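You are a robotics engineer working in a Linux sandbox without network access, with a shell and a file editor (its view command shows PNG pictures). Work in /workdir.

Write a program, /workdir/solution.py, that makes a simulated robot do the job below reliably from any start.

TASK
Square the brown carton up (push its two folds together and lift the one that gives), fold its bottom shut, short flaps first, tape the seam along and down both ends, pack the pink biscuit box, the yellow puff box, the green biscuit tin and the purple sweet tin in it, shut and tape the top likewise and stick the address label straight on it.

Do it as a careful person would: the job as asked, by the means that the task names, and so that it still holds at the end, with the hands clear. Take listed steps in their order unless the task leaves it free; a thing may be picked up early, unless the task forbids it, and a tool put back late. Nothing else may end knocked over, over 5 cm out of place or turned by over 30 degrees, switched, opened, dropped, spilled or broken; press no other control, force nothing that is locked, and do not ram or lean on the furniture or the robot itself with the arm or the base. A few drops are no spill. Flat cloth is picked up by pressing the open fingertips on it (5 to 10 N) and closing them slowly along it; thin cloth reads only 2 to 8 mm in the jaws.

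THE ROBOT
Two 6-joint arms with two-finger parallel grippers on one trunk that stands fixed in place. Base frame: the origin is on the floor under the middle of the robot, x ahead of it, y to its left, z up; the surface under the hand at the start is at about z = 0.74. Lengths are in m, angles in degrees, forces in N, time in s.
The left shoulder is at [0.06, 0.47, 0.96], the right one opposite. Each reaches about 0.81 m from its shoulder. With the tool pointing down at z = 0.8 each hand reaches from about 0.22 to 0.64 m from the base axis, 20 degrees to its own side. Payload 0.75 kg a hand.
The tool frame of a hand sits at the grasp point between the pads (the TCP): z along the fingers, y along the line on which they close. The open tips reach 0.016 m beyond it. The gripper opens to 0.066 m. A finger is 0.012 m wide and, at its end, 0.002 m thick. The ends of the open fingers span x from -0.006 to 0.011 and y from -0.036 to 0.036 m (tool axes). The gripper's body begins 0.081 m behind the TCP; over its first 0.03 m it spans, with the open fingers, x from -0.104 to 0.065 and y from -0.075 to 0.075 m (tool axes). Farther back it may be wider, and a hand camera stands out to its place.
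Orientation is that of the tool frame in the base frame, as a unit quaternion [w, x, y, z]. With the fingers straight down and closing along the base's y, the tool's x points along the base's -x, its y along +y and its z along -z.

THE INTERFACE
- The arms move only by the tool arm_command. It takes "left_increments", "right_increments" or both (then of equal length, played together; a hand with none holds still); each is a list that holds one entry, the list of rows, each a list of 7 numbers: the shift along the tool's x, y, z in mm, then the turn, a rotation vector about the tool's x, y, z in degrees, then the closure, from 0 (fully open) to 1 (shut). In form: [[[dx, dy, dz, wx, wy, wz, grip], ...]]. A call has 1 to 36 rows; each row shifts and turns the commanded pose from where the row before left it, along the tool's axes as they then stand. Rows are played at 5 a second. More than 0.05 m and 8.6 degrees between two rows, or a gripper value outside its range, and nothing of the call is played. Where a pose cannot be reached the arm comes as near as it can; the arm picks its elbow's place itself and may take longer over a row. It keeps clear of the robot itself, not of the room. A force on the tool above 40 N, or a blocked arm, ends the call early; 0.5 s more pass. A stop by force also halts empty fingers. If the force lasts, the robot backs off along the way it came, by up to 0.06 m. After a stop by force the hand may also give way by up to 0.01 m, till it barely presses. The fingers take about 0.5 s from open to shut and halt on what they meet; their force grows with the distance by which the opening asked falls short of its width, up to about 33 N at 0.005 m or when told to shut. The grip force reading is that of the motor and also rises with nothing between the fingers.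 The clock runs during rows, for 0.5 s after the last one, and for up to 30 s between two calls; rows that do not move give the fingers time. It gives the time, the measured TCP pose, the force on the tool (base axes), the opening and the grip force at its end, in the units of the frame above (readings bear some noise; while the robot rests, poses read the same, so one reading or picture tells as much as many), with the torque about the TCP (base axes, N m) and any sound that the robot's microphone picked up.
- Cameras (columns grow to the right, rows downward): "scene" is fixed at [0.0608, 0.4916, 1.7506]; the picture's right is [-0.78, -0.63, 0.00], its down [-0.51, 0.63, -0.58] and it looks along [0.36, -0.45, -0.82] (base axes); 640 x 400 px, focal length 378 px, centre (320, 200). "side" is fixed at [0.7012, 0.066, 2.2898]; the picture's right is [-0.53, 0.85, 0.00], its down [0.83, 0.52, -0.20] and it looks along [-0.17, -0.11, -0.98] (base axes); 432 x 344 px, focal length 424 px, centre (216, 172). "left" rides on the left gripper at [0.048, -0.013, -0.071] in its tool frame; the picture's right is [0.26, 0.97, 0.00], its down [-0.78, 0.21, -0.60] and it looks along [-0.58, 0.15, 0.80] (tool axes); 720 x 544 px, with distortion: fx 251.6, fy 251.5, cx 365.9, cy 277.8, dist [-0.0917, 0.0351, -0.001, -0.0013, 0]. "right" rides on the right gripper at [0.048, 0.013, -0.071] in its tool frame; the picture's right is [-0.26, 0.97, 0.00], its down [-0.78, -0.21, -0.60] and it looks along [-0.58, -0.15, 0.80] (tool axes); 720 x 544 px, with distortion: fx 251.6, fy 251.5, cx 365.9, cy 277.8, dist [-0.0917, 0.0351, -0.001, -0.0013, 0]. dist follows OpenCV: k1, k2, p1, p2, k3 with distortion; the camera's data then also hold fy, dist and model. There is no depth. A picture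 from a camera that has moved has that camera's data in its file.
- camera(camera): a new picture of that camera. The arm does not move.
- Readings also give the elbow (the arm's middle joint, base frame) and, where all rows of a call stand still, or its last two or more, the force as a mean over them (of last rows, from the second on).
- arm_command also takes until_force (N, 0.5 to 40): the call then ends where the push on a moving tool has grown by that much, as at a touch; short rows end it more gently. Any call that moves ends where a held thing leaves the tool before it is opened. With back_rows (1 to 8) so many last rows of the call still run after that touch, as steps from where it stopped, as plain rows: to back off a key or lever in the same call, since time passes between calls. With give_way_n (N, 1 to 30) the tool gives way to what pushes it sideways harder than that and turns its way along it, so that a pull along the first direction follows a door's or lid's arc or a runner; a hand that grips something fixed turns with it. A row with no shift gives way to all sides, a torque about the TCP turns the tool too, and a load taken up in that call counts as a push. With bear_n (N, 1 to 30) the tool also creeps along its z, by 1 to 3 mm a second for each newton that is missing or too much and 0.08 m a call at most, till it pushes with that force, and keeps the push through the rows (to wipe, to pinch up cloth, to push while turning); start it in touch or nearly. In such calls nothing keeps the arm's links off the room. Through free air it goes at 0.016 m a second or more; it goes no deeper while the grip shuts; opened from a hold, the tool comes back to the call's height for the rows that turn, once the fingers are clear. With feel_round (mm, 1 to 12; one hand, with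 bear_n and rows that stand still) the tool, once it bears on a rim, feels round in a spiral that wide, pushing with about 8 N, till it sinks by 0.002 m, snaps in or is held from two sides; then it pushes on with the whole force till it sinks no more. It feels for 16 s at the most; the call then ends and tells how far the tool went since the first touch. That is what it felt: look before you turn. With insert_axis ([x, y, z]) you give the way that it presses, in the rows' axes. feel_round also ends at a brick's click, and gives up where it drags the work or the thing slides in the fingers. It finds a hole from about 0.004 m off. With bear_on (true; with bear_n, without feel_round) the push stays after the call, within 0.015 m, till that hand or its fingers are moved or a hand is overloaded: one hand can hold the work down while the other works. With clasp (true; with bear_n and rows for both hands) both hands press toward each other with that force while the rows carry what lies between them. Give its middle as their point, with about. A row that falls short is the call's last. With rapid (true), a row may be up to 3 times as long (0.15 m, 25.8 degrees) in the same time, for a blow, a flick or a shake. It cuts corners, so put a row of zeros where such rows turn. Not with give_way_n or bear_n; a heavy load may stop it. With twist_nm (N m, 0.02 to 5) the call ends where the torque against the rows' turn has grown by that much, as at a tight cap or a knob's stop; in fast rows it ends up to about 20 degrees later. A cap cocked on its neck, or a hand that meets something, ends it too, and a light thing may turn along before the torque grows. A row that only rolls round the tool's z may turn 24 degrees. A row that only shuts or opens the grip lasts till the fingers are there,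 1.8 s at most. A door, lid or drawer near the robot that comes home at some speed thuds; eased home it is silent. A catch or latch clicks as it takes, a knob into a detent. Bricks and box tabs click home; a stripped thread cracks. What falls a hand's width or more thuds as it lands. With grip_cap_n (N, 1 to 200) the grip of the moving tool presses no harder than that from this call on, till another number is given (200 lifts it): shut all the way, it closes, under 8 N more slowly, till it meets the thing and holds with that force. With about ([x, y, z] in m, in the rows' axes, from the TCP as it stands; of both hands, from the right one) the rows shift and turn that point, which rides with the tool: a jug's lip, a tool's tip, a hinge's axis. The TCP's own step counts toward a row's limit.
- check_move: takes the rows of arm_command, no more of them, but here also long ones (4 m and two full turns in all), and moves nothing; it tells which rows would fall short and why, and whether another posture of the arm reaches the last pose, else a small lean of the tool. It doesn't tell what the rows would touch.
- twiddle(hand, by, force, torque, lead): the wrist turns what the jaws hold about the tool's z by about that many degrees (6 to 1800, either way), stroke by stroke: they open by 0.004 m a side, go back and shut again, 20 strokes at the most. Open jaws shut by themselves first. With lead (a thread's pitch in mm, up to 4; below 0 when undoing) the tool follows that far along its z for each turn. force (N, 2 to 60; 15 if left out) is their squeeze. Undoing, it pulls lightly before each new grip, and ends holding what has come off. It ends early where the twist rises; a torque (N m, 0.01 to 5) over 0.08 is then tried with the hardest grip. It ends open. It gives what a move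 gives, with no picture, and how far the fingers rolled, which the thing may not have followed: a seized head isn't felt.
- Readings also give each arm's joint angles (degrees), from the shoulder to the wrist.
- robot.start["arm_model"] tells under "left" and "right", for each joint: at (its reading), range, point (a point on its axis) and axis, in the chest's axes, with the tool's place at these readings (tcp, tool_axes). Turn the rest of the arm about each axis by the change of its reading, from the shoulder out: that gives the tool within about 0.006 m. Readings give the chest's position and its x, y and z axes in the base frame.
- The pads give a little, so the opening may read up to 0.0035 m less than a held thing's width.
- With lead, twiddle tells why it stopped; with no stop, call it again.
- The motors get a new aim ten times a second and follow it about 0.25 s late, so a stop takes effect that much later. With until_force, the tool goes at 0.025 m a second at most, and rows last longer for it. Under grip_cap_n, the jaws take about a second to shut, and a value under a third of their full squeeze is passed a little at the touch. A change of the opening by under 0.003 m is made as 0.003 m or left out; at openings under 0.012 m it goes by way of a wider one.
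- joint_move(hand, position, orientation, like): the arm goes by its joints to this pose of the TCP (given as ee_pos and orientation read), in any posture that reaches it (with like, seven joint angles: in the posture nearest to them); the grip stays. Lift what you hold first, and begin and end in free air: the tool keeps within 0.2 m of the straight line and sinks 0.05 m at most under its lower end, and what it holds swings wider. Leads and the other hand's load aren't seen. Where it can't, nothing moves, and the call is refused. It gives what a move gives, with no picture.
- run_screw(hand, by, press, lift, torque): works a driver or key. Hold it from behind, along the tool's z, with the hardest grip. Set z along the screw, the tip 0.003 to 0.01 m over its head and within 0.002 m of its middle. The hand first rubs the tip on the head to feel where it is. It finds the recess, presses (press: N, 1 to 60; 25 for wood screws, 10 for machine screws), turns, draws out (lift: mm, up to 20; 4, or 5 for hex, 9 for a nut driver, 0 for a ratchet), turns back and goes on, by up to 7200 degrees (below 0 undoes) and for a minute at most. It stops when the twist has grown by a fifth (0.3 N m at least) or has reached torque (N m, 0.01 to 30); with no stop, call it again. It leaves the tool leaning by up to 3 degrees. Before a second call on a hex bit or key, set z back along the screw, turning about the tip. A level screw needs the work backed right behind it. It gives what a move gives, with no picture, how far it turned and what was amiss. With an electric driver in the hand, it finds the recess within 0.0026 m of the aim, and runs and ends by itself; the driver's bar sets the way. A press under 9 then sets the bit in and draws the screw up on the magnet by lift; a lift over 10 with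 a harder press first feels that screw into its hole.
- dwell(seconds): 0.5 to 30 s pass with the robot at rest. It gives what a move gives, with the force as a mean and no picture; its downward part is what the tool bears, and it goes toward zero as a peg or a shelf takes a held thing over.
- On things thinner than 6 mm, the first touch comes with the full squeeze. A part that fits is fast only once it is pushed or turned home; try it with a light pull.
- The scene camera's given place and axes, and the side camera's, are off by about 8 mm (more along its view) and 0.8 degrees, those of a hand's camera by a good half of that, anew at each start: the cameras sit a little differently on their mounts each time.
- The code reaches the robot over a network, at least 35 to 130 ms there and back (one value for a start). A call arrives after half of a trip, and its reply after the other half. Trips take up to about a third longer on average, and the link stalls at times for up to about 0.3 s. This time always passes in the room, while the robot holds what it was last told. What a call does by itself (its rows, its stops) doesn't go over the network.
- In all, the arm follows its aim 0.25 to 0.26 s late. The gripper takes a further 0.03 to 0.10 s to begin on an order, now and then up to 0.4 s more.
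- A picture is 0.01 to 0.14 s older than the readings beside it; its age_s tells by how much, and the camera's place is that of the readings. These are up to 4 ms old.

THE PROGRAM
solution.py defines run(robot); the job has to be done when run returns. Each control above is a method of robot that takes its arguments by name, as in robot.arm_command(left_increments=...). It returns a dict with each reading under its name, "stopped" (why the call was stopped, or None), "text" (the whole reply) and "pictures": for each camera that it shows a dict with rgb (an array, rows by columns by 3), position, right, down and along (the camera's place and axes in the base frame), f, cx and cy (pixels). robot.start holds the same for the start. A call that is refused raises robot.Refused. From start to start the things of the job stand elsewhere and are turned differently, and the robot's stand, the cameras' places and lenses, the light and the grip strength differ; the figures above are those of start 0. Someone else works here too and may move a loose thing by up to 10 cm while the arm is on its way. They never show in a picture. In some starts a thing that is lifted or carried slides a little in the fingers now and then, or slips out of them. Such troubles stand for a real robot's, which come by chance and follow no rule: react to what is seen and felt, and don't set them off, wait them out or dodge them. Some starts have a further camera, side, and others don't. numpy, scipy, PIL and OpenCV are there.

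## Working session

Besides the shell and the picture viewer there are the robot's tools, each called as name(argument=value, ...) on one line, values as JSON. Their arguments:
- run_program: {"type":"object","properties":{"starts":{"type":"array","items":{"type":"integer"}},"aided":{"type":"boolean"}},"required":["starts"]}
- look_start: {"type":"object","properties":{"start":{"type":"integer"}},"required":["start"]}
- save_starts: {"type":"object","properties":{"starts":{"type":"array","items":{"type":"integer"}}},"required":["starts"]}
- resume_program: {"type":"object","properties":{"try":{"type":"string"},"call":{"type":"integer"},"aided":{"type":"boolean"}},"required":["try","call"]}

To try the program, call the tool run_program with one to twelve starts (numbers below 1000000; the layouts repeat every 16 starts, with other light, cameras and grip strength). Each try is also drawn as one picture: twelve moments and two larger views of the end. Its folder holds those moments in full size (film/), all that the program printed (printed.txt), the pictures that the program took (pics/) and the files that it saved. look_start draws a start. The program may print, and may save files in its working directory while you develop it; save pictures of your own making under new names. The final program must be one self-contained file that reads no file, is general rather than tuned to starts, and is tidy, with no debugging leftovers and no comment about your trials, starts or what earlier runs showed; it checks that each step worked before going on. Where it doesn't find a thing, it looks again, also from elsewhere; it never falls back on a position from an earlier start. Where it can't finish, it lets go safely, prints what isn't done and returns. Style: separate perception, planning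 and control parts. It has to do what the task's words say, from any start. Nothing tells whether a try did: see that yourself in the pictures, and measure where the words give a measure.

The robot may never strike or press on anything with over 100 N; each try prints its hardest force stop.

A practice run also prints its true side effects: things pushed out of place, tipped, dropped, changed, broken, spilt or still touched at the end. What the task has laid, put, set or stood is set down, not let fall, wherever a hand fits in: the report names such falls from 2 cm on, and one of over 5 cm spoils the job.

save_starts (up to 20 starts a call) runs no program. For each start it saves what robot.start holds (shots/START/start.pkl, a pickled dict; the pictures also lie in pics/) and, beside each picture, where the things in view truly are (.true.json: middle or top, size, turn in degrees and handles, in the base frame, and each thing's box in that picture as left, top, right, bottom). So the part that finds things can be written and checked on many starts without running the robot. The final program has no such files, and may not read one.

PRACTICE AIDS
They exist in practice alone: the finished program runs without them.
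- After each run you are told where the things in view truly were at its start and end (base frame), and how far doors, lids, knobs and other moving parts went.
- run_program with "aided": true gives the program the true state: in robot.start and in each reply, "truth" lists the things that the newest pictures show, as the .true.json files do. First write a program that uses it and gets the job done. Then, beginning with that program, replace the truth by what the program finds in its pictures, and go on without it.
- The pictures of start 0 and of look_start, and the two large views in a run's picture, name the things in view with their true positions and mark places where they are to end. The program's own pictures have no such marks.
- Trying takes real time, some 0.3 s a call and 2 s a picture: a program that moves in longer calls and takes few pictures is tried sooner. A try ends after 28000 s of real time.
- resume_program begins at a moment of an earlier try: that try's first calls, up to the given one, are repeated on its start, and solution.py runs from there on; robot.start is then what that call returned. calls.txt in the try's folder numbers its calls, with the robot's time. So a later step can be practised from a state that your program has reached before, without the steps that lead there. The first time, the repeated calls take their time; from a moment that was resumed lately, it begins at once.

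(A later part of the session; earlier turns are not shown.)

View /workdir/v/a.png

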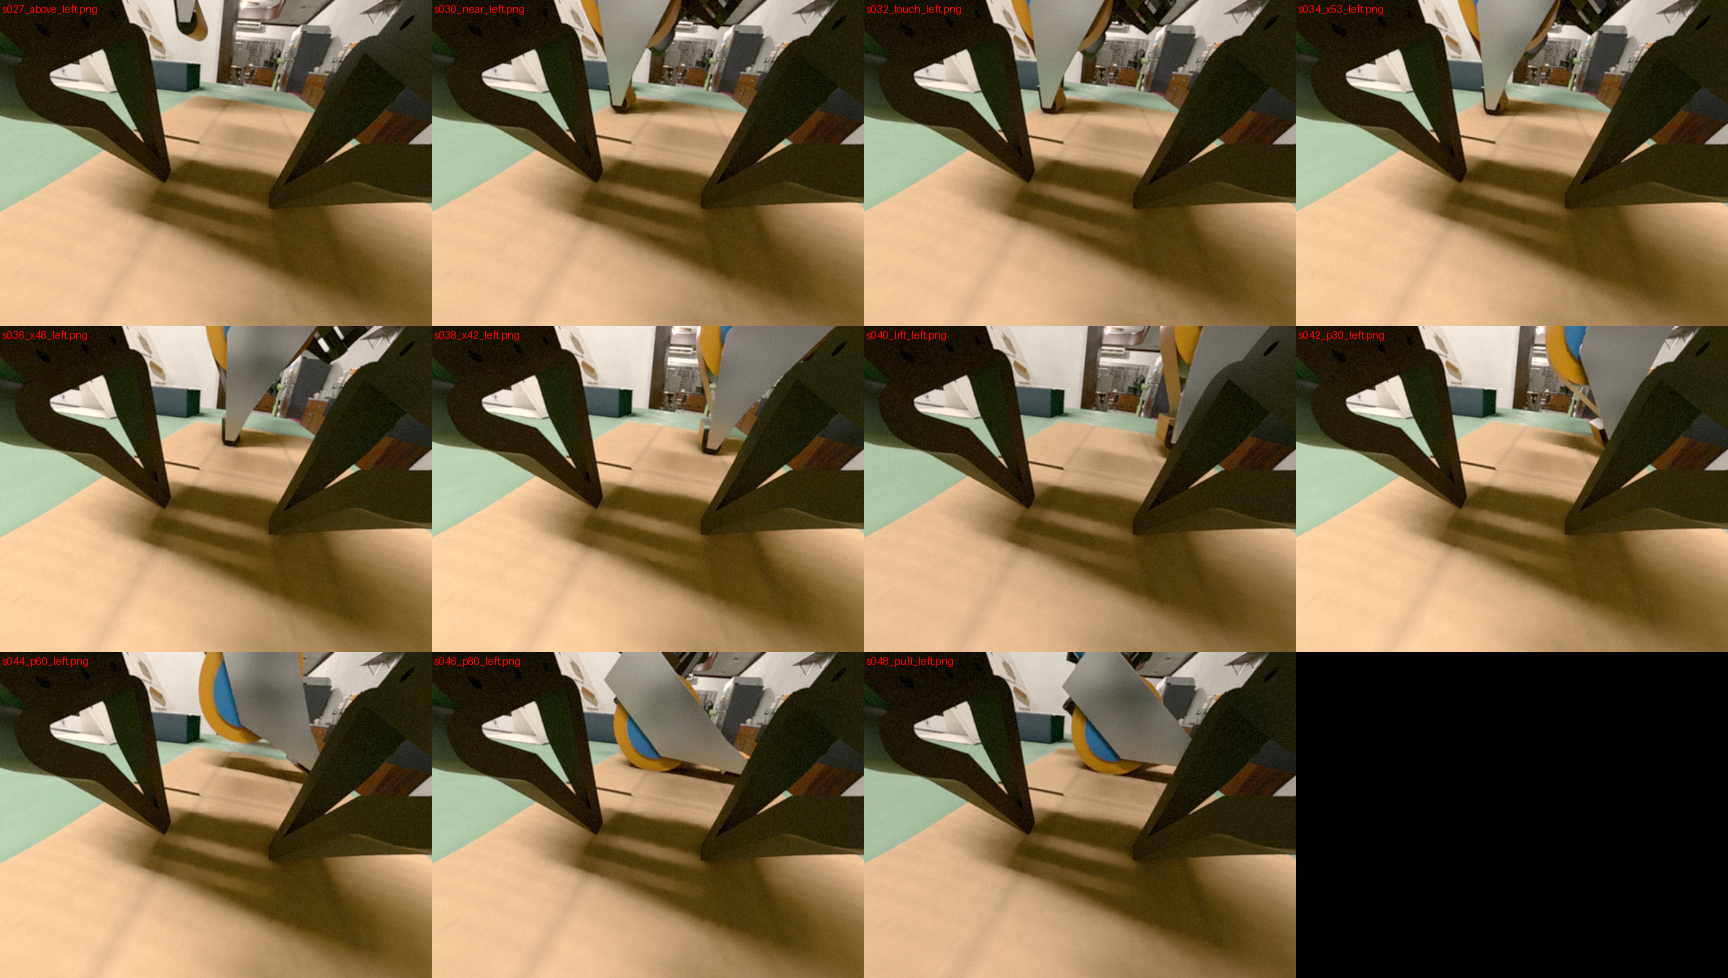

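```bash
cd /workdir; ls; ls dev runs; cat dev/a_geom.py
```

```text
__pycache__
dev
pics
runs
shots
solution.py
start0
v
dev:
a_geom.py
base0.py
c_control.py
cal.pkl
cal0.py
cal1.py
cal2.py
cal3.py
dv.py
e1.py
e2.py
e3.py
fr.py
fr2.py
harness.py
last
mk
mont.py
stiff.py
t1.py

runs:
002_start2
003_start2
004_start10
004_start12
004_start2
004_start3
005_start2
006_start2
006_start5
007_start2
008_start2
009_start2
010_start2
011_start2
012_start2
013_start2
014_start2
015_start2
016_start2
017_start2
018_start2
019_start2
020_start2
021_start2
022_start2
023_start2
024_start2
025_start2
import numpy as np
import cv2
from scipy.ndimage import map_coordinates
from scipy.optimize import least_squares
from scipy.spatial.transform import Rotation

# ======================================================================
# Geometry and kinematics
# ======================================================================

X, Y, Z = np.eye(3)
SIDE = {"left": 1, "right": -1}
TABLE = 0.74
JOINT_RANGE = np.array([[-175, 175], [-104, 70], [2, 178], [-175, 175], [-105, 126], [-175, 175]], float)
UPPER_ARM, UPPER_ARM_BEND = np.hypot(0.3, 0.06), np.arctan2(0.06, 0.3)
FOREARM, HAND_LENGTH = 0.3, 0.2
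TIP = 0.016


class Trouble(Exception):
    """A step of the job cannot be done or did not work."""


def unit(v):
    v = np.asarray(v, float)
    return v / np.linalg.norm(v)


def sind(deg):
    return np.sin(np.radians(deg))


def cosd(deg):
    return np.cos(np.radians(deg))


def wrap(deg, period=360.0):
    return (deg + period / 2) % period - period / 2


def heading(v):
    return np.degrees(np.arctan2(v[1], v[0]))


def rot_x(deg):
    c, s = cosd(deg), sind(deg)
    return np.array([[1, 0, 0], [0, c, -s], [0, s, c]])


def rot_y(deg):
    c, s = cosd(deg), sind(deg)
    return np.array([[c, 0, s], [0, 1, 0], [-s, 0, c]])


def rot_z(deg):
    c, s = cosd(deg), sind(deg)
    return np.array([[c, -s, 0], [s, c, 0], [0, 0, 1]])


def rot_vec(degrees):
    return cv2.Rodrigues(np.radians(np.asarray(degrees, float)))[0]


def turn_of(R):
    """Rotation vector of a matrix, in degrees."""
    return np.degrees(Rotation.from_matrix(R).as_rotvec())


def pose(p=(0, 0, 0), R=None):
    T = np.eye(4)
    T[:3, 3] = p
    if R is not None:
        T[:3, :3] = R
    return T


def flat_pose(x, y, yaw, z=TABLE):
    return pose((x, y, z), rot_z(yaw))


def small_pose(v):
    """Pose from a shift in mm and a rotation vector in degrees."""
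    return pose(np.asarray(v[:3]) / 1000, rot_vec(v[3:6]))


def inv(T):
    return pose(-T[:3, :3].T @ T[:3, 3], T[:3, :3].T)


def at(T, points):
    return np.asarray(points, float) @ T[:3, :3].T + T[:3, 3]


def shifted(T, d):
    return pose(T[:3, 3] + np.asarray(d, float), T[:3, :3])


def about(point, R):
    """The motion that turns by R about a point."""
    point = np.asarray(point, float)
    return pose(point - R @ point, R)


def blend(A, B, t):
    R = A[:3, :3] @ rot_vec(turn_of(A[:3, :3].T @ B[:3, :3]) * t)
    return pose(A[:3, 3] * (1 - t) + B[:3, 3] * t, R)


def square_up(R):
    u, _, v = np.linalg.svd(R)
    return u @ v


def tool(azimuth, tilt, roll=0.0):
    """Fingers leaning by tilt from straight down toward azimuth; at roll 0 the camera is on the low side."""
    return rot_z(azimuth) @ rot_y(180 - tilt) @ rot_z(roll)


def tip_pose(point, R):
    """The tool pose that has the middle of the fingertips at a point."""
    return pose(np.asarray(point, float) - TIP * R[:, 2], R)


def shoulder(hand):
    return np.array([0.06, 0.47 * SIDE[hand], 0.96])


def arm_frames(hand, q):
    """Shoulder, elbow, wrist and TCP, and the frame after each joint."""
    s = SIDE[hand]
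    R1 = rot_z(-s * q[0])
    R2 = R1 @ rot_y(q[1])
    R3 = R2 @ rot_y(q[2])
    R4 = R3 @ rot_z(-s * q[3])
    R5 = R4 @ rot_y(q[4])
    R6 = R5 @ rot_z(-s * q[5])
    elbow = shoulder(hand) + R2 @ (0.06, 0, 0.3)
    wrist = elbow + FOREARM * R3[:, 2]
    return (shoulder(hand), elbow, wrist, wrist + HAND_LENGTH * R6[:, 2]), (R1, R2, R3, R4, R5, R6)


def forward(hand, q):
    points, frames = arm_frames(hand, q)
    return pose(points[3], frames[5])


def inverse(hand, T, near=None):
    """Joint angles for a tool pose (the wrist posture closest to near), or None if it is too far."""
    s, R = SIDE[hand], T[:3, :3]
    w = T[:3, 3] - HAND_LENGTH * R[:, 2] - shoulder(hand)
    c = (w @ w - UPPER_ARM ** 2 - FOREARM ** 2) / (2 * UPPER_ARM * FOREARM)
    if abs(c) > 1:
        return None
    bend = np.arccos(c)
    lean = np.arctan2(np.hypot(w[0], w[1]), w[2]) - np.arctan2(FOREARM * np.sin(bend), UPPER_ARM + FOREARM * c)
    swing, lift, elbow = heading(w), np.degrees(lean - UPPER_ARM_BEND), np.degrees(bend + UPPER_ARM_BEND)
    M = (rot_z(swing) @ rot_y(lift + elbow)).T @ R
    pitch = np.degrees(np.arccos(np.clip(M[2, 2], -1, 1)))
    found = [np.array([-s * swing, lift, elbow, -s * heading(k * M[:2, 2]), k * pitch,
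                       -s * heading((-k * M[2, 0], k * M[2, 1]))]) for k in (1, -1)]
    return found[0] if near is None else min(found, key=lambda q: np.abs(q - near).sum())


def room_in_joints(q):
    """Degrees to the nearest joint limit; a nearly straight elbow counts as one."""
    if q is None:
        return -90.0
    return float(min(np.min(q - JOINT_RANGE[:, 0]), np.min(JOINT_RANGE[:, 1] - q), q[2] - 18))


def jacobian(hand, q):
    (p0, p1, p2, p3), R = arm_frames(hand, q)
    s = SIDE[hand]
    axes = np.array([-s * R[0][:, 2], R[1][:, 1], R[2][:, 1], -s * R[3][:, 2], R[4][:, 1], -s * R[5][:, 2]])
    return np.vstack([np.cross(axes, p3 - np.array([p0, p0, p1, p2, p2, p2])).T, axes.T])


def gravity_torques(hand, q, load):
    """Joint torques from the arm's weight and a load (mass, place in the tool frame)."""
    (p0, p1, p2, p3), R = arm_frames(hand, q)
    J = jacobian(hand, q)
    masses = [(0.8, (p0 + p1) / 2 + 0.05 * R[1][:, 2], 2), (0.7, (p1 + p2) / 2, 3),
              (0.75, p2 + R[5] @ (-0.01, 0, 0.09), 6), (load[0], p3 + R[5] @ load[1], 6)]
    torques = np.zeros(6)
    for mass, centre, joints in masses:
        weight = -9.81 * mass * Z
        torques[:joints] += (J.T @ np.r_[weight, np.cross(centre - p3, weight)])[:joints]
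    return torques
```

```bash
cd /workdir; cat dev/c_control.py; cat dev/harness.py; cat dev/e3.py
```

```text
# ======================================================================
# Control
# ======================================================================

ROW_TIME, ROW_SHIFT, ROW_TURN, CALL_ROWS = 0.2, 0.042, 7.0, 36
FULL_OPENING = 0.066
JOINT_GIVE = np.array([0.9, 0.14, 0.15, 0.55, 0.55, 1.0])     # degrees per N m
JOINT_PLAY = np.array([0.06, 0.27, 0.27, 0.1, 0.17, 0.12])    # degrees, from friction
PLAY_PER_TORQUE = np.array([0, 0.06, 0, 0, 0, 0])
NO_LOAD = (0.0, np.zeros(3))
OPEN, SHUT = 0.0, 1.0


def closure(opening):
    return float(np.clip(1 - opening / FULL_OPENING, 0, 1))


def camera_mount(hand):
    s = SIDE[hand]
    axes = [[0.256 * s, -0.776, -0.5763], [0.9666, 0.2063 * s, 0.152 * s], [0.001 * s, -0.596, 0.803]]
    return pose((0.048, -0.0133 * s, -0.0707), square_up(np.array(axes)))


class Arm:
    """One arm: its calibration, its last readings and the command that it holds."""

    def __init__(self, hand):
        self.hand = hand
        self.offsets = np.zeros(6)
        self.mount = camera_mount(hand)
        self.read = None
        self.aim = None
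        self.command = None
        self.lean = np.zeros(6)
        self.grip = OPEN
        self.load = NO_LOAD
        self.push = np.zeros(3)
        self.width = FULL_OPENING
        self.force = np.zeros(3)

    def take_readings(self, reply):
        joints = np.array(reply[self.hand + "_joint angles"], float)[[0, 1, 3, 4, 5, 6]]
        J = jacobian(self.hand, joints)[:3]
        miss = np.array(reply[self.hand + "_ee_pos"]) - forward(self.hand, joints)[:3, 3]
        self.read = joints + np.degrees(J.T @ np.linalg.solve(J @ J.T + 0.01 * np.eye(3), miss))
        self.width = reply[self.hand + "_width"]
        self.force = np.array(reply.get(self.hand + "_mean force") or reply[self.hand + "_wrist_force"], float)
        self.torque = np.array(reply[self.hand + "_ft_torque"], float)

    @property
    def joints(self):
        return self.read + self.offsets

    @property
    def pose(self):
        return forward(self.hand, self.joints)

    @property
    def goal(self):
        return forward(self.hand, self.aim)

    def command_for(self, q, lean):
        """The pose to command so that the soft joints come to rest at q."""
        torques = gravity_torques(self.hand, q, self.load)
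        play = JOINT_PLAY + PLAY_PER_TORQUE * np.abs(torques)
        torques = torques - jacobian(self.hand, q)[:3].T @ self.push
        return forward(self.hand, q - self.offsets - JOINT_GIVE * torques + play * lean)

    def joints_along(self, poses):
        q, path = self.aim, []
        for T in poses:
            q = inverse(self.hand, T, q)
            if room_in_joints(None if q is None else q - self.offsets) < 0:
                raise Trouble(f"the {self.hand} hand cannot reach {np.round(T[:3, 3], 3)}")
            path.append(q)
        return path


def row_between(A, B, grip):
    D = inv(A) @ B
    return [*(D[:3, 3] * 1000).tolist(), *turn_of(D[:3, :3]).tolist(), float(grip)]


def rows_needed(A, B, speed):
    """How many rows the step takes at a speed in m/s; turns are slowed in proportion."""
    step = min(ROW_SHIFT, speed * ROW_TIME)
    turn = min(ROW_TURN, 1.5 + 250 * step)
    return max(np.linalg.norm(B[:3, 3] - A[:3, 3]) / step, np.linalg.norm(turn_of(A[:3, :3].T @ B[:3, :3])) / turn)


class Body:
    """Both arms and the link to the robot."""

    def __init__(self, robot):
        self.robot = robot
        self.arms = {hand: Arm(hand) for hand in SIDE}
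        self.note(robot.start)

    def note(self, reply):
        self.reply = reply
        for arm in self.arms.values():
            arm.take_readings(reply)
        return reply

    def place(self, hand, T):
        """Go to a pose by a joint move, after which the commanded pose is known exactly."""
        arm = self.arms[hand]
        q = inverse(hand, T, arm.joints)
        lean = np.clip((q - arm.joints) / 0.3, -1, 1)
        command = arm.command_for(q, lean)
        x, y, z, w = Rotation.from_matrix(command[:3, :3]).as_quat()
        like = np.insert(q - arm.offsets, 2, 0.0)
        self.note(self.robot.joint_move(hand=hand, position=command[:3, 3].tolist(),
                                        orientation=[w, x, y, z], like=like.tolist()))
        arm.aim, arm.lean, arm.command = q, lean, command

    def play(self, paths, grips=None, **options):
        """Play joint paths, one entry a row. Returns why they were stopped, or None."""
        count = max(len(path) for path in paths.values())
        steps = {}
        for hand, path in paths.items():
            arm = self.arms[hand]
            grip = (grips or {}).get(hand, arm.grip)
            grip = [grip] * count if np.isscalar(grip) else list(grip) + [grip[-1]] * count
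            q, lean, steps[hand] = arm.aim, arm.lean, []
            for i in range(count):
                ahead = path[min(i, len(path) - 1)]
                lean, q = np.clip(lean + (ahead - q) / 0.15, -1, 1), ahead
                steps[hand].append((q, lean, arm.command_for(q, lean), grip[i]))
        steps = self.split_long_rows(steps)
        count = len(next(iter(steps.values())))
        size = int(np.ceil(count / np.ceil(count / CALL_ROWS)))
        for first in range(0, count, size):
            stopped = self.send({hand: s[first:first + size] for hand, s in steps.items()}, options)
            if stopped:
                return stopped
        return None

    def split_long_rows(self, steps):
        before = {hand: (arm.aim, arm.lean, arm.command, arm.grip) for hand, arm in self.arms.items()}
        result = {hand: [] for hand in steps}
        for row in zip(*steps.values()):
            pairs = {hand: (before[hand], step) for hand, step in zip(steps, row)}
            parts = int(max(rows_needed(a[2], b[2], 1.0) for a, b in pairs.values()) / 1.17) + 1
            for hand, (a, b) in pairs.items():
                for t in np.arange(1, parts + 1) / parts:
                    result[hand].append((a[0] + (b[0] - a[0]) * t, b[1], blend(a[2], b[2], t), b[3]))
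                before[hand] = b
        return result

    def send(self, steps, options):
        rows = {}
        for hand, part in steps.items():
            commands = [self.arms[hand].command] + [step[2] for step in part]
            rows[hand + "_increments"] = [[row_between(A, step[2], step[3]) for A, step in zip(commands, part)]]
        reply = self.note(self.robot.arm_command(**rows, **options))
        stopped = reply["stopped"]
        for hand, part in steps.items():
            arm = self.arms[hand]
            if stopped:
                self.follow_stop(arm, part, stopped)
            else:
                arm.aim, arm.lean, arm.command, arm.grip = part[-1]
        return stopped

    def follow_stop(self, arm, part, why):
        """Work out where a stop has left the commanded pose."""
        measured = forward(arm.hand, arm.read)
        digits = why.split("row ")[1].split()[0].strip(":,;") if "row " in why else ""
        row = min(int(digits), len(part)) - 1 if digits.isdigit() else len(part) - 1
        arm.grip, arm.lean = part[row][3], part[row][1]
        if "row's line" in why:
            line = [arm.command] + [step[2] for step in part]
            along = [blend(line[row], line[row + 1], t) for t in np.linspace(-2, 1, 61)]
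            arm.command = min(along, key=lambda T: np.linalg.norm(T[:3, 3] - measured[:3, 3]))
        else:
            arm.command = measured
        arm.aim = arm.joints

    def move(self, speed=0.2, grips=None, until_force=None, **waypoints):
        """Straight tool moves through waypoints; with both hands the waypoints are passed together."""
        waypoints = {hand: [w] if isinstance(w, np.ndarray) else list(w) for hand, w in waypoints.items()}
        last = {hand: self.arms[hand].goal for hand in waypoints}
        legs = [{hand: w[min(i, len(w) - 1)] for hand, w in waypoints.items()}
                for i in range(max(len(w) for w in waypoints.values()))]
        ends = [last] + legs
        lengths = [max(1e-6, *(rows_needed(a[h], b[h], speed) for h in a)) for a, b in zip(ends, legs)]
        lengths = [np.ceil(n) if n > 1.5 else n for n in lengths]
        marks = np.r_[0, np.cumsum(lengths)]
        poses = {hand: [] for hand in waypoints}
        for s in np.linspace(0, marks[-1], max(1, int(np.ceil(marks[-1] - 1e-3))) + 1)[1:]:
            i = min(len(legs) - 1, int(np.searchsorted(marks, s) - 1))
            for hand in poses:
                poses[hand].append(blend(ends[i][hand], legs[i][hand], (s - marks[i]) / lengths[i]))
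        paths = {hand: self.arms[hand].joints_along(p) for hand, p in poses.items()}
        return self.play(paths, grips, **({"until_force": until_force} if until_force else {}))

    def swing(self, grips=None, **targets):
        """Free moves that are straight in the joints."""
        ends = {hand: inverse(hand, T) if T.ndim == 2 else T for hand, T in targets.items()}
        if any(room_in_joints(q) < 0 for q in ends.values()):
            raise Trouble("a pose is out of reach")
        count = 1
        for hand, q in ends.items():
            start = self.arms[hand].aim
            poses = [forward(hand, start + (q - start) * t) for t in np.linspace(0, 1, 9)]
            count = max(count, int(8 * max(rows_needed(A, B, 1.0) for A, B in zip(poses, poses[1:]))) + 1)
        return self.play({hand: [self.arms[hand].aim + (q - self.arms[hand].aim) * (i + 1) / count for i in range(count)]
                          for hand, q in ends.items()}, grips)

    def hold(self, rows=1, cap=None, **grips):
        """Stand still and work the fingers."""
        return self.play({hand: [self.arms[hand].aim] * rows for hand in grips}, grips,
                         **({"grip_cap_n": cap} if cap else {}))


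# ---- development harness (not part of the final program)
import pickle, os, sys, time, traceback, json
np.set_printoptions(precision=3, suppress=True, linewidth=220)
LOG = open('log.txt', 'w')
def log(*a): print(*a, file=LOG, flush=True)
class Tap:
    def __init__(s, robot): s.r = robot; s.start = robot.start; s.Refused = robot.Refused; s.n = 0; s.truth = {}; s.clock = robot.start.get('clock', 0); s.see(robot.start)
    def see(s, r):
        s.clock = r.get('clock', s.clock)
        for t in r.get('truth') or []: s.truth[t['name']] = dict(t, at=s.clock)
    def __getattr__(s, name):
        def f(**k):
            r = getattr(s.r, name)(**k); s.n += 1; s.see(r)
            extra = [l for l in r['text'].split('\n') if not l.startswith(('left_', 'right_', 'chest', 'clock', 'right joints', 'left joints', 'stops so far', 'taken'))]
            if extra: log('   !', s.n, r.get('clock'), ' | '.join(extra)[:330])
            return r
        return f
def tstate(tap):
    T = tap.truth; c = T.get('brown carton', {}); s = f"carton {c.get('centre')} yaw {c.get('yaw')} tilt {c.get('tilt')} "
    for n, t in sorted(T.items()):
        if 'now' in t: s += ''.join(w[0] for w in n.split()[2:]) + ('=' if t['at'] >= tap.clock - 0.01 else '~') + f"{t['now']:.0f} "
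    return s
def snap(b, tag, cams=('scene',)):
    for c in cams:
        r = b.robot.camera(camera=c); p = r['pictures'][c]
        cv2.imwrite(f's{b.robot.n:03d}_{tag}_{c}.png', p['rgb'][:, :, ::-1])
        pickle.dump((p, {h: (a.read, a.offsets, a.mount, a.width) for h, a in b.arms.items()}, b.robot.truth), open(f's{b.robot.n:03d}_{tag}_{c}.pkl', 'wb'))
    log(b.robot.n, tag, tstate(b.robot))
def status(b, tag='', hands=SIDE):
    for h in hands:
        a = b.arms[h]; log(b.robot.n, tag, h[0], 'p', a.pose[:3, 3], 'err', ((a.pose - a.goal)[:3, 3] * 1000).round(1), 'F', a.force.round(1), 'M', a.torque, 'w', a.width)
def save(b, tag, **extra):
    pickle.dump((b.robot.n, {h: a.__dict__ for h, a in b.arms.items()}, b.robot.truth, extra), open(f'state_{tag}.pkl', 'wb')); log('== saved', tag, 'call', b.robot.n)
def restore(b, path):
    n, arms, truth, extra = pickle.load(open(path, 'rb')); b.robot.n = n; b.robot.truth = {**truth, **b.robot.truth}
    for h in arms: b.arms[h].__dict__.update(arms[h])
    return extra
CAL = {2: {'left': ([1.36, .45, -.21, -4.33, .06, -2.65], [2.86, 2.88, 3.28, -.21, .06, .06]), 'right': ([-.95, .35, -.5, 1.15, 1.65, -.18], [-2.67, 3.84, 7.05, .62, 0, .02])}}
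def known(b, st=2):
    for h, a in b.arms.items(): a.offsets = np.array(CAL[st][h][0]); a.mount = camera_mount(h) @ small_pose(CAL[st][h][1])
REC=[]
def run(robot):
    b = Body(Tap(robot)); send = b.send
    def spy(steps, options):
        r = send(steps, options)
        for h, a in b.arms.items():
            if a.command is not None: REC.append((b.robot.n, h, r, a.command.copy(), a.read.copy(), a.force.copy(), a.torque.copy(), a.aim.copy(), a.offsets.copy(), a.lean.copy()))
        return r
    b.send = spy
    try: experiment(b)
    except Exception: log(traceback.format_exc()); print('EXC')
    pickle.dump(REC, open('rec.pkl', 'wb'))
def cp(point,R,c): return pose(np.asarray(point)-R@np.asarray(c),R)
def cp(point,R,c): return pose(np.asarray(point)-R@np.asarray(c),R)
def resync(b,hands=SIDE):
    for h in hands:
        a=b.arms[h]; a.aim=a.joints; a.lean=np.zeros(6); a.command=a.command_for(a.aim,a.lean)
def ang(b,n): return b.robot.truth['brown carton '+n]['now']
def ctr(b,n=''): return np.array(b.robot.truth[('brown carton '+n).strip()]['centre'])
def goto(b,hand,T,near=None,grip=None):
    q=inverse(hand,T,b.arms[hand].aim if near is None else np.array(near,float)); log('goto',hand,q)
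    return b.swing(grips={hand:grip} if grip is not None else None,**{hand:q})
def eye(b,hand,target,dist,R):
    m=b.arms[hand].mount; d=unit((-0.12,0,1))
    return pose(np.asarray(target)-R@(m[:3,3]+dist*d),R)
def begin(b):
    known(b)
    for h,a in b.arms.items(): b.place(h,pose((0.33,0.33*SIDE[h],0.98),tool(0,0)))
def gun_true(b):
    t=b.robot.truth['blue tape gun']; return pose(t['centre'],rot_z(t['yaw']))
ROLLER=pose((0.140,-0.051,0.001),np.c_[(-cosd(55),-sind(55),0),(0,0,1),(cosd(145),sind(145),0)])
def gun_at(H,p,travel,pitch=0): return pose(p,rot_z(travel)@rot_y(pitch))@inv(H@ROLLER)
def experiment(b):
    H=restore(b,'../024_start2/state_up1.pkl')['H']; L,R=b.arms['left'],b.arms['right']
    b.place('right',shifted(R.pose,(0,0,0.1)))
    y=-0.10; z=0.752+0.012
    goto(b,'right',gun_at(H,(0.55,y,0.86),180)); b.hold(2,right=SHUT); status(b,'upright',['right'])
    Tl=cp((0.47,0.06,0.750),tool(-90,20),(0,0,0.016))
    goto(b,'left',shifted(Tl,(0,0,0.06))); b.move(0.06,left=Tl); L.push=np.array([0,0,-12.]); b.hold(2,left=0)
    snap(b,'above',['left','right']); log(b.robot.truth['blue tape gun'],'model',(R.pose@H)[:3,3]); save(b,'above',H=H)
    def rep(tag):
        status(b,tag,['right']); snap(b,tag,['left']); log('  gun-model',((gun_true(b)-R.pose@H)[:3,3]*1000).round(1),'roller',(R.pose@H@ROLLER)[:3,3])
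    b.move(0.05,right=gun_at(H,(0.55,y,z+0.004),180)); rep('near')
    R.push=np.array([0,0,-4.]); b.move(0.02,right=gun_at(H,(0.55,y,z),180)); rep('touch')
    for x in (0.53,0.48,0.42):
        b.move(0.04,right=gun_at(H,(x,y,z),180)); rep(f'x{x*100:.0f}')
    save(b,'laid',H=H); R.push=np.zeros(3)
    b.move(0.04,right=gun_at(H,(0.39,y,z+0.015),180)); rep('lift')
    for p in (-30,-60,-80):
        b.move(0.04,right=gun_at(H,(0.38,y,z+0.012),180,p)); rep(f'p{-p}')
    b.move(0.04,right=gun_at(H,(0.34,y,z+0.02),180,-85)); rep('pull')
    log(b.robot.truth.keys())
```

```bash
cd /workdir; ls runs/025_start2 runs/021_start2 runs/022_start2 runs/023_start2 | head -120; cat runs/025_start2/log.txt | cut -c1-260; cat dev/last; cat dev/dv.py
```

```text
runs/021_start2:
calls.txt
film
film.png
log.txt
pics
printed.txt
rec.pkl
s005_g0_right.pkl
s005_g0_right.png
s008_g1_right.pkl
s008_g1_right.png
s011_g2_right.pkl
s011_g2_right.png
s014_g3_right.pkl
s014_g3_right.png
solution.py
state_begin.pkl

runs/022_start2:
calls.txt
film
film.png
log.txt
pics
printed.txt
rec.pkl
s005_at_right.pkl
s005_at_right.png
s010_up_right.pkl
s010_up_right.png
s011_up_scene.pkl
s011_up_scene.png
solution.py
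state_up.pkl

runs/023_start2:
calls.txt
film
film.png
log.txt
pics
printed.txt
rec.pkl
s016_n0_left.pkl
s016_n0_left.png
s019_n1_left.pkl
s019_n1_left.png
s022_n2_left.pkl
s022_n2_left.png
s025_n3_left.pkl
s025_n3_left.png
s026_r_right.pkl
s026_r_right.png
s027_r_scene.pkl
s027_r_scene.png
solution.py

runs/025_start2:
calls.txt
film
film.png
log.txt
pics
printed.txt
rec.pkl
s027_above_left.pkl
s027_above_left.png
s028_above_right.pkl
s028_above_right.png
s030_near_left.pkl
s030_near_left.png
s032_touch_left.pkl
s032_touch_left.png
s034_x53_left.pkl
s034_x53_left.png
s036_x48_left.pkl
s036_x48_left.png
s038_x42_left.pkl
s038_x42_left.png
s040_lift_left.pkl
s040_lift_left.png
s042_p30_left.pkl
s042_p30_left.png
s044_p60_left.pkl
s044_p60_left.png
s046_p80_left.pkl
s046_p80_left.png
s048_pull_left.pkl
s048_pull_left.png
solution.py
state_above.pkl
state_laid.pkl
goto right [ 22.477  28.921  94.879 103.469  71.047  18.865]
23 upright r p [ 0.473 -0.1    1.023] err [-1.9 -0.8 -4.2] F [-5.1 -2.2 -2.6] M [-0.12  0.18 -0.03] w 0.0218
goto left [ 39.345  44.846  68.195  18.735  55.436 -59.789]
28 above carton [0.45, 0.045, 0.742] yaw -90.0 tilt 0 bbf=0 btf=0 bw=178 fbf=0 ftf=0 lbf=0 ltf=0 lw=2 rbf~-0 rtf~-0 rw~2 
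{'name': 'blue tape gun', 'centre': [0.508, -0.095, 1.003], 'size': [0.307, 0.125, 0.058], 'yaw': 2.0, 'tilt': 90, 'foot_top_z': [0.84, 1.166], 'handles': [[0.443, -0.098, 1.072]], 'at': 45.7} model [ 0.509 -0.099  0.999]
== saved above call 28
29 near r p [ 0.473 -0.1    0.935] err [-1.6 -1.  -0.6] F [-1.1 -0.2 -3. ] M [-0.14  0.21  0.  ] w 0.0218
30 near carton [0.45, 0.045, 0.742] yaw -90.0 tilt 0 bbf=0 btf=0 bw=178 fbf=0 ftf=-0 lbf=0 ltf=0 lw=2 rbf~-0 rtf~-0 rw~2 
  gun-model [-1.2  3.9  3.6] roller [ 0.544 -0.101  0.765]
31 touch r p [ 0.473 -0.1    0.929] err [-2.2 -1.  -2. ] F [-4.3 -2.2  1.3] M [-0.17 -0.03  0.02] w 0.0218
32 touch carton [0.45, 0.045, 0.742] yaw -90.0 tilt 0 bbf=0 btf=0 bw=178 fbf=0 ftf=0 lbf=0 ltf=0 lw=2 rbf~-0 rtf~-0 rw~2 
  gun-model [-1.2  3.8  3.2] roller [ 0.547 -0.101  0.762]
33 x53 r p [ 0.455 -0.1    0.929] err [ 0.2 -0.7 -2.1] F [ 5.1  1.6 -6.2] M [-0.06 -0.03  0.06] w 0.0218
34 x53 carton [0.45, 0.045, 0.742] yaw -90.0 tilt 0 bbf=0 btf=0 bw=178 fbf=0 ftf=0 lbf=0 ltf=0 lw=2 rbf~-0 rtf~-0 rw~2 
  gun-model [-0.7  3.6  4.1] roller [ 0.53  -0.101  0.762]
35 x48 r p [ 0.406 -0.1    0.929] err [ 1.4 -0.5 -1.8] F [ 5.   3.  -5.7] M [-0.09 -0.05  0.03] w 0.0218
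36 x48 carton [0.45, 0.045, 0.742] yaw -90.0 tilt 0 bbf=0 btf=0 bw=178 fbf=0 ftf=0 lbf=0 ltf=0 lw=2 rbf~-0 rtf~-0 rw~2 
  gun-model [-1.   2.6  3.6] roller [ 0.482 -0.101  0.763]
37 x42 r p [ 0.345 -0.099  0.93 ] err [-0.1 -0.3 -1.2] F [ 4.6  2.3 -6.7] M [-0.1   0.03 -0.03] w 0.0218
38 x42 carton [0.45, 0.045, 0.742] yaw -90.0 tilt 0 bbf=0 btf=0 bw=178 fbf=0 ftf=0 lbf=0 ltf=0 lw=2 rbf~-0 rtf~-0 rw~2 
  gun-model [-1.3  2.3  3.4] roller [ 0.419 -0.101  0.762]
== saved laid call 38
39 lift r p [ 0.314 -0.099  0.944] err [-1.3 -0.1 -1.7] F [ 3.6  2.5 -8. ] M [0.06 0.24 0.06] w 0.0218
40 lift carton [0.45, 0.045, 0.742] yaw -90.0 tilt 0 bbf=0 btf=0 bw=178 fbf=0 ftf=0 lbf=0 ltf=0 lw=2 rbf~-0 rtf~-0 rw~2 
  gun-model [-0.7  2.   3.6] roller [ 0.385 -0.1    0.776]
41 p30 r p [ 0.395 -0.1    0.955] err [-3.3 -0.6 -3. ] F [-3.6 -2.9 -3.1] M [0.08 0.11 0.04] w 0.0218
42 p30 carton [0.45, 0.045, 0.742] yaw -90.0 tilt 0 bbf=0 btf=0 bw=178 fbf=0 ftf=-0 lbf=0 ltf=0 lw=2 rbf~-0 rtf~-0 rw~2 
  gun-model [0.2 2.6 3.3] roller [ 0.374 -0.101  0.773]
43 p60 r p [ 0.484 -0.101  0.922] err [-3.8 -1.9 -2.1] F [-5.3 -2.2 -2.2] M [ 0.09 -0.03  0.03] w 0.0218
44 p60 carton [0.45, 0.045, 0.742] yaw -90.0 tilt 0 bbf=0 btf=0 bw=178 fbf=0 ftf=-0 lbf=0 ltf=0 lw=2 rbf~-0 rtf~-0 rw~2 
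  gun-model [1.6 3.8 3.8] roller [ 0.376 -0.102  0.774]
45 p80 r p [ 0.528 -0.099  0.876] err [-3.3  0.6 -2.6] F [-5.7 -1.8 -0.8] M [-0.06 -0.07 -0.12] w 0.0218
46 p80 carton [0.45, 0.045, 0.742] yaw -90.0 tilt 0 bbf=0 btf=0 bw=178 fbf=0 ftf=0 lbf=0 ltf=0 lw=2 rbf~-0 rtf~-0 rw~2 
  gun-model [2.1 4.4 2.8] roller [ 0.377 -0.1    0.773]
47 pull r p [ 0.502 -0.102  0.874] err [ 1.8 -3.1  0.4] F [ 7.4  2.9 -6.2] M [-0.15 -0.21  0.03] w 0.0218
48 pull carton [0.45, 0.045, 0.742] yaw -90.0 tilt 0 bbf=0 btf=0 bw=178 fbf=0 ftf=0 lbf=0 ltf=0 lw=2 rbf~-0 rtf~-0 rw~2 
  gun-model [1.7 3.8 3. ] roller [ 0.343 -0.103  0.782]
dict_keys(['brown carton', 'pink biscuit box', 'brown carton inside', 'yellow puff box', 'green biscuit tin', 'purple sweet tin', 'address label', 'order board', 'brown carton back bottom flap', 'brown carton front bottom flap', 'brown carton left bottom flap'
#!/bin/bash
cd /workdir/runs; d=$(ls -d [0-9]*/|sort|tail -1); cd $d; echo $d; cat log.txt; [ $# -gt 0 ] && python3 /workdir/dev/mont.py $(for p in $1; do ls $p; done) -g 0.75 -r ${@:2}
import pickle,glob,sys
exec(open('/workdir/dev/a_geom.py').read())
for f in sorted(glob.glob('/workdir/dev/b_*.py')): exec(open(f).read())
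exec(open('/workdir/dev/c_control.py').read())
for f in sorted(glob.glob('/workdir/dev/d_*.py')): exec(open(f).read())
np.set_printoptions(precision=3,suppress=True,linewidth=200)
def proj(p,T,X):
    c=(np.asarray(X)-T[:3,3])@T[:3,:3]; x=c[...,0]/c[...,2]; y=c[...,1]/c[...,2]
    if 'dist' in p:
        k1,k2,p1,p2,k3=p['dist']; r=x*x+y*y; f=1+k1*r+k2*r*r
        x,y=x*f+2*p1*x*y+p2*(r+2*x*x), y*f+p1*(r+2*y*y)+2*p2*x*y
    u=np.stack([p['f']*x+p['cx'],p.get('fy',p['f'])*y+p['cy']],-1); u[c[...,2]<0.005]=-1e4; return u
def ortho_view(p,T,o,ex,ey,ra,rb,res,grid=0.01,gamma=0.55):
    a=np.arange(ra[0],ra[1],res); b=np.arange(rb[1],rb[0],-res)
    P=np.asarray(o)+a[None,:,None]*np.asarray(ex)+b[:,None,None]*np.asarray(ey); u=proj(p,T,P).astype(np.float32)
    im=cv2.remap(p['rgb'],u[...,0],u[...,1],cv2.INTER_CUBIC); im=(255*(im/255.)**gamma).astype(np.uint8); ov=im.copy()
    for g in np.arange(np.ceil(ra[0]/grid)*grid,ra[1],grid):
        x=int(round((g-ra[0])/res)); cv2.line(ov,(x,0),(x,len(b)),(255,0,0),1); cv2.putText(im,f'{g*1000:.0f}',(x+1,10),0,0.33,(255,255,0),1)
    for g in np.arange(np.ceil(rb[0]/grid)*grid,rb[1],grid):
        y=int(round((rb[1]-g)/res)); cv2.line(ov,(0,y),(len(a),y),(255,0,0),1); cv2.putText(im,f'{g*1000:.0f}',(1,y-1),0,0.33,(255,255,0),1)
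    return cv2.addWeighted(im,0.7,ov,0.3,0)
def show(ims,cols=3,out='/workdir/v/a.png'):
    h=max(i.shape[0] for i in ims);w=max(i.shape[1] for i in ims);cols=min(cols,len(ims)); W=np.zeros((h*-(-len(ims)//cols),w*cols,3),np.uint8)
    for k,i in enumerate(ims): W[k//cols*h:k//cols*h+i.shape[0],k%cols*w:k%cols*w+i.shape[1]]=i
    cv2.imwrite(out,W[:,:,::-1])
def load(pat):
    f=sorted(glob.glob('/workdir/runs/'+pat))[-1]; p,arms,truth=pickle.load(open(f,'rb')); c=f[:-4].split('_')[-1]
    tcp={h:forward(h,a[0]+a[1]) for h,a in arms.items()}
    T=tcp[c]@arms[c][2] if c in arms else pose(p['position'],square_up(np.c_[p['right'],p['down'],p['along']]))
    return p,T,tcp,truth
```

View /workdir/start0/pics/000_scene.png

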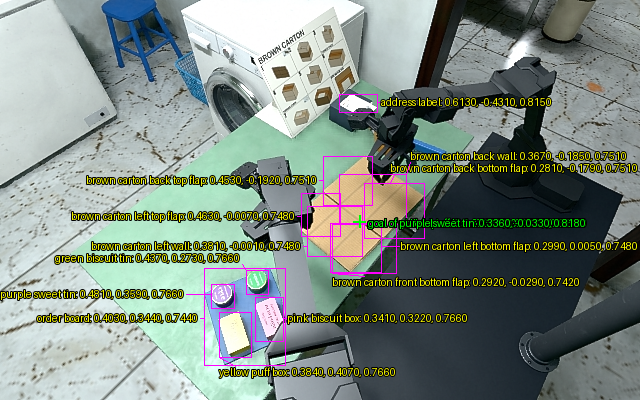

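```bash
cd /workdir/runs/023_start2; python3 /workdir/dev/mont.py s016_n0_left.png s019_n1_left.png s022_n2_left.png s025_n3_left.png -g 0.75 -c 2 -s 1; cat /workdir/dev/mont.py
```

```text
import sys
from PIL import Image, ImageDraw
def mont(files,out,cols=3,scale=1.0,rot=False,crop=None,gamma=1.0):
    ims=[]
    for f in files:
        im=Image.open(f).convert('RGB')
        if crop: im=im.crop(crop)
        if rot and ('left' in f.split('/')[-1] or 'right' in f.split('/')[-1]): im=im.rotate(180)
        im=im.resize((int(im.width*scale),int(im.height*scale)),Image.LANCZOS)
        if gamma!=1: im=im.point(lambda v:int(255*(v/255)**gamma))
        ImageDraw.Draw(im).text((3,3),f.split('/')[-1],fill=(255,0,0))
        ims.append(im)
    w=max(i.width for i in ims);h=max(i.height for i in ims)
    cols=min(cols,len(ims))
    W=Image.new('RGB',(w*cols,h*((len(ims)+cols-1)//cols)))
    for i,im in enumerate(ims): W.paste(im,(w*(i%cols),h*(i//cols)))
    W.save(out)
if __name__=='__main__':
    import argparse
    a=argparse.ArgumentParser();a.add_argument('files',nargs='+');a.add_argument('-o',default='/workdir/v/a.png');a.add_argument('-c',type=int,default=3);a.add_argument('-s',type=float,default=1);a.add_argument('-r',action='store_true');a.add_argument('--crop');a.add_argument('-g',type=float,default=1)
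    a=a.parse_args(); mont(a.files,a.o,a.c,a.s,a.r,tuple(map(int,a.crop.split(','))) if a.crop else None,a.g)
```

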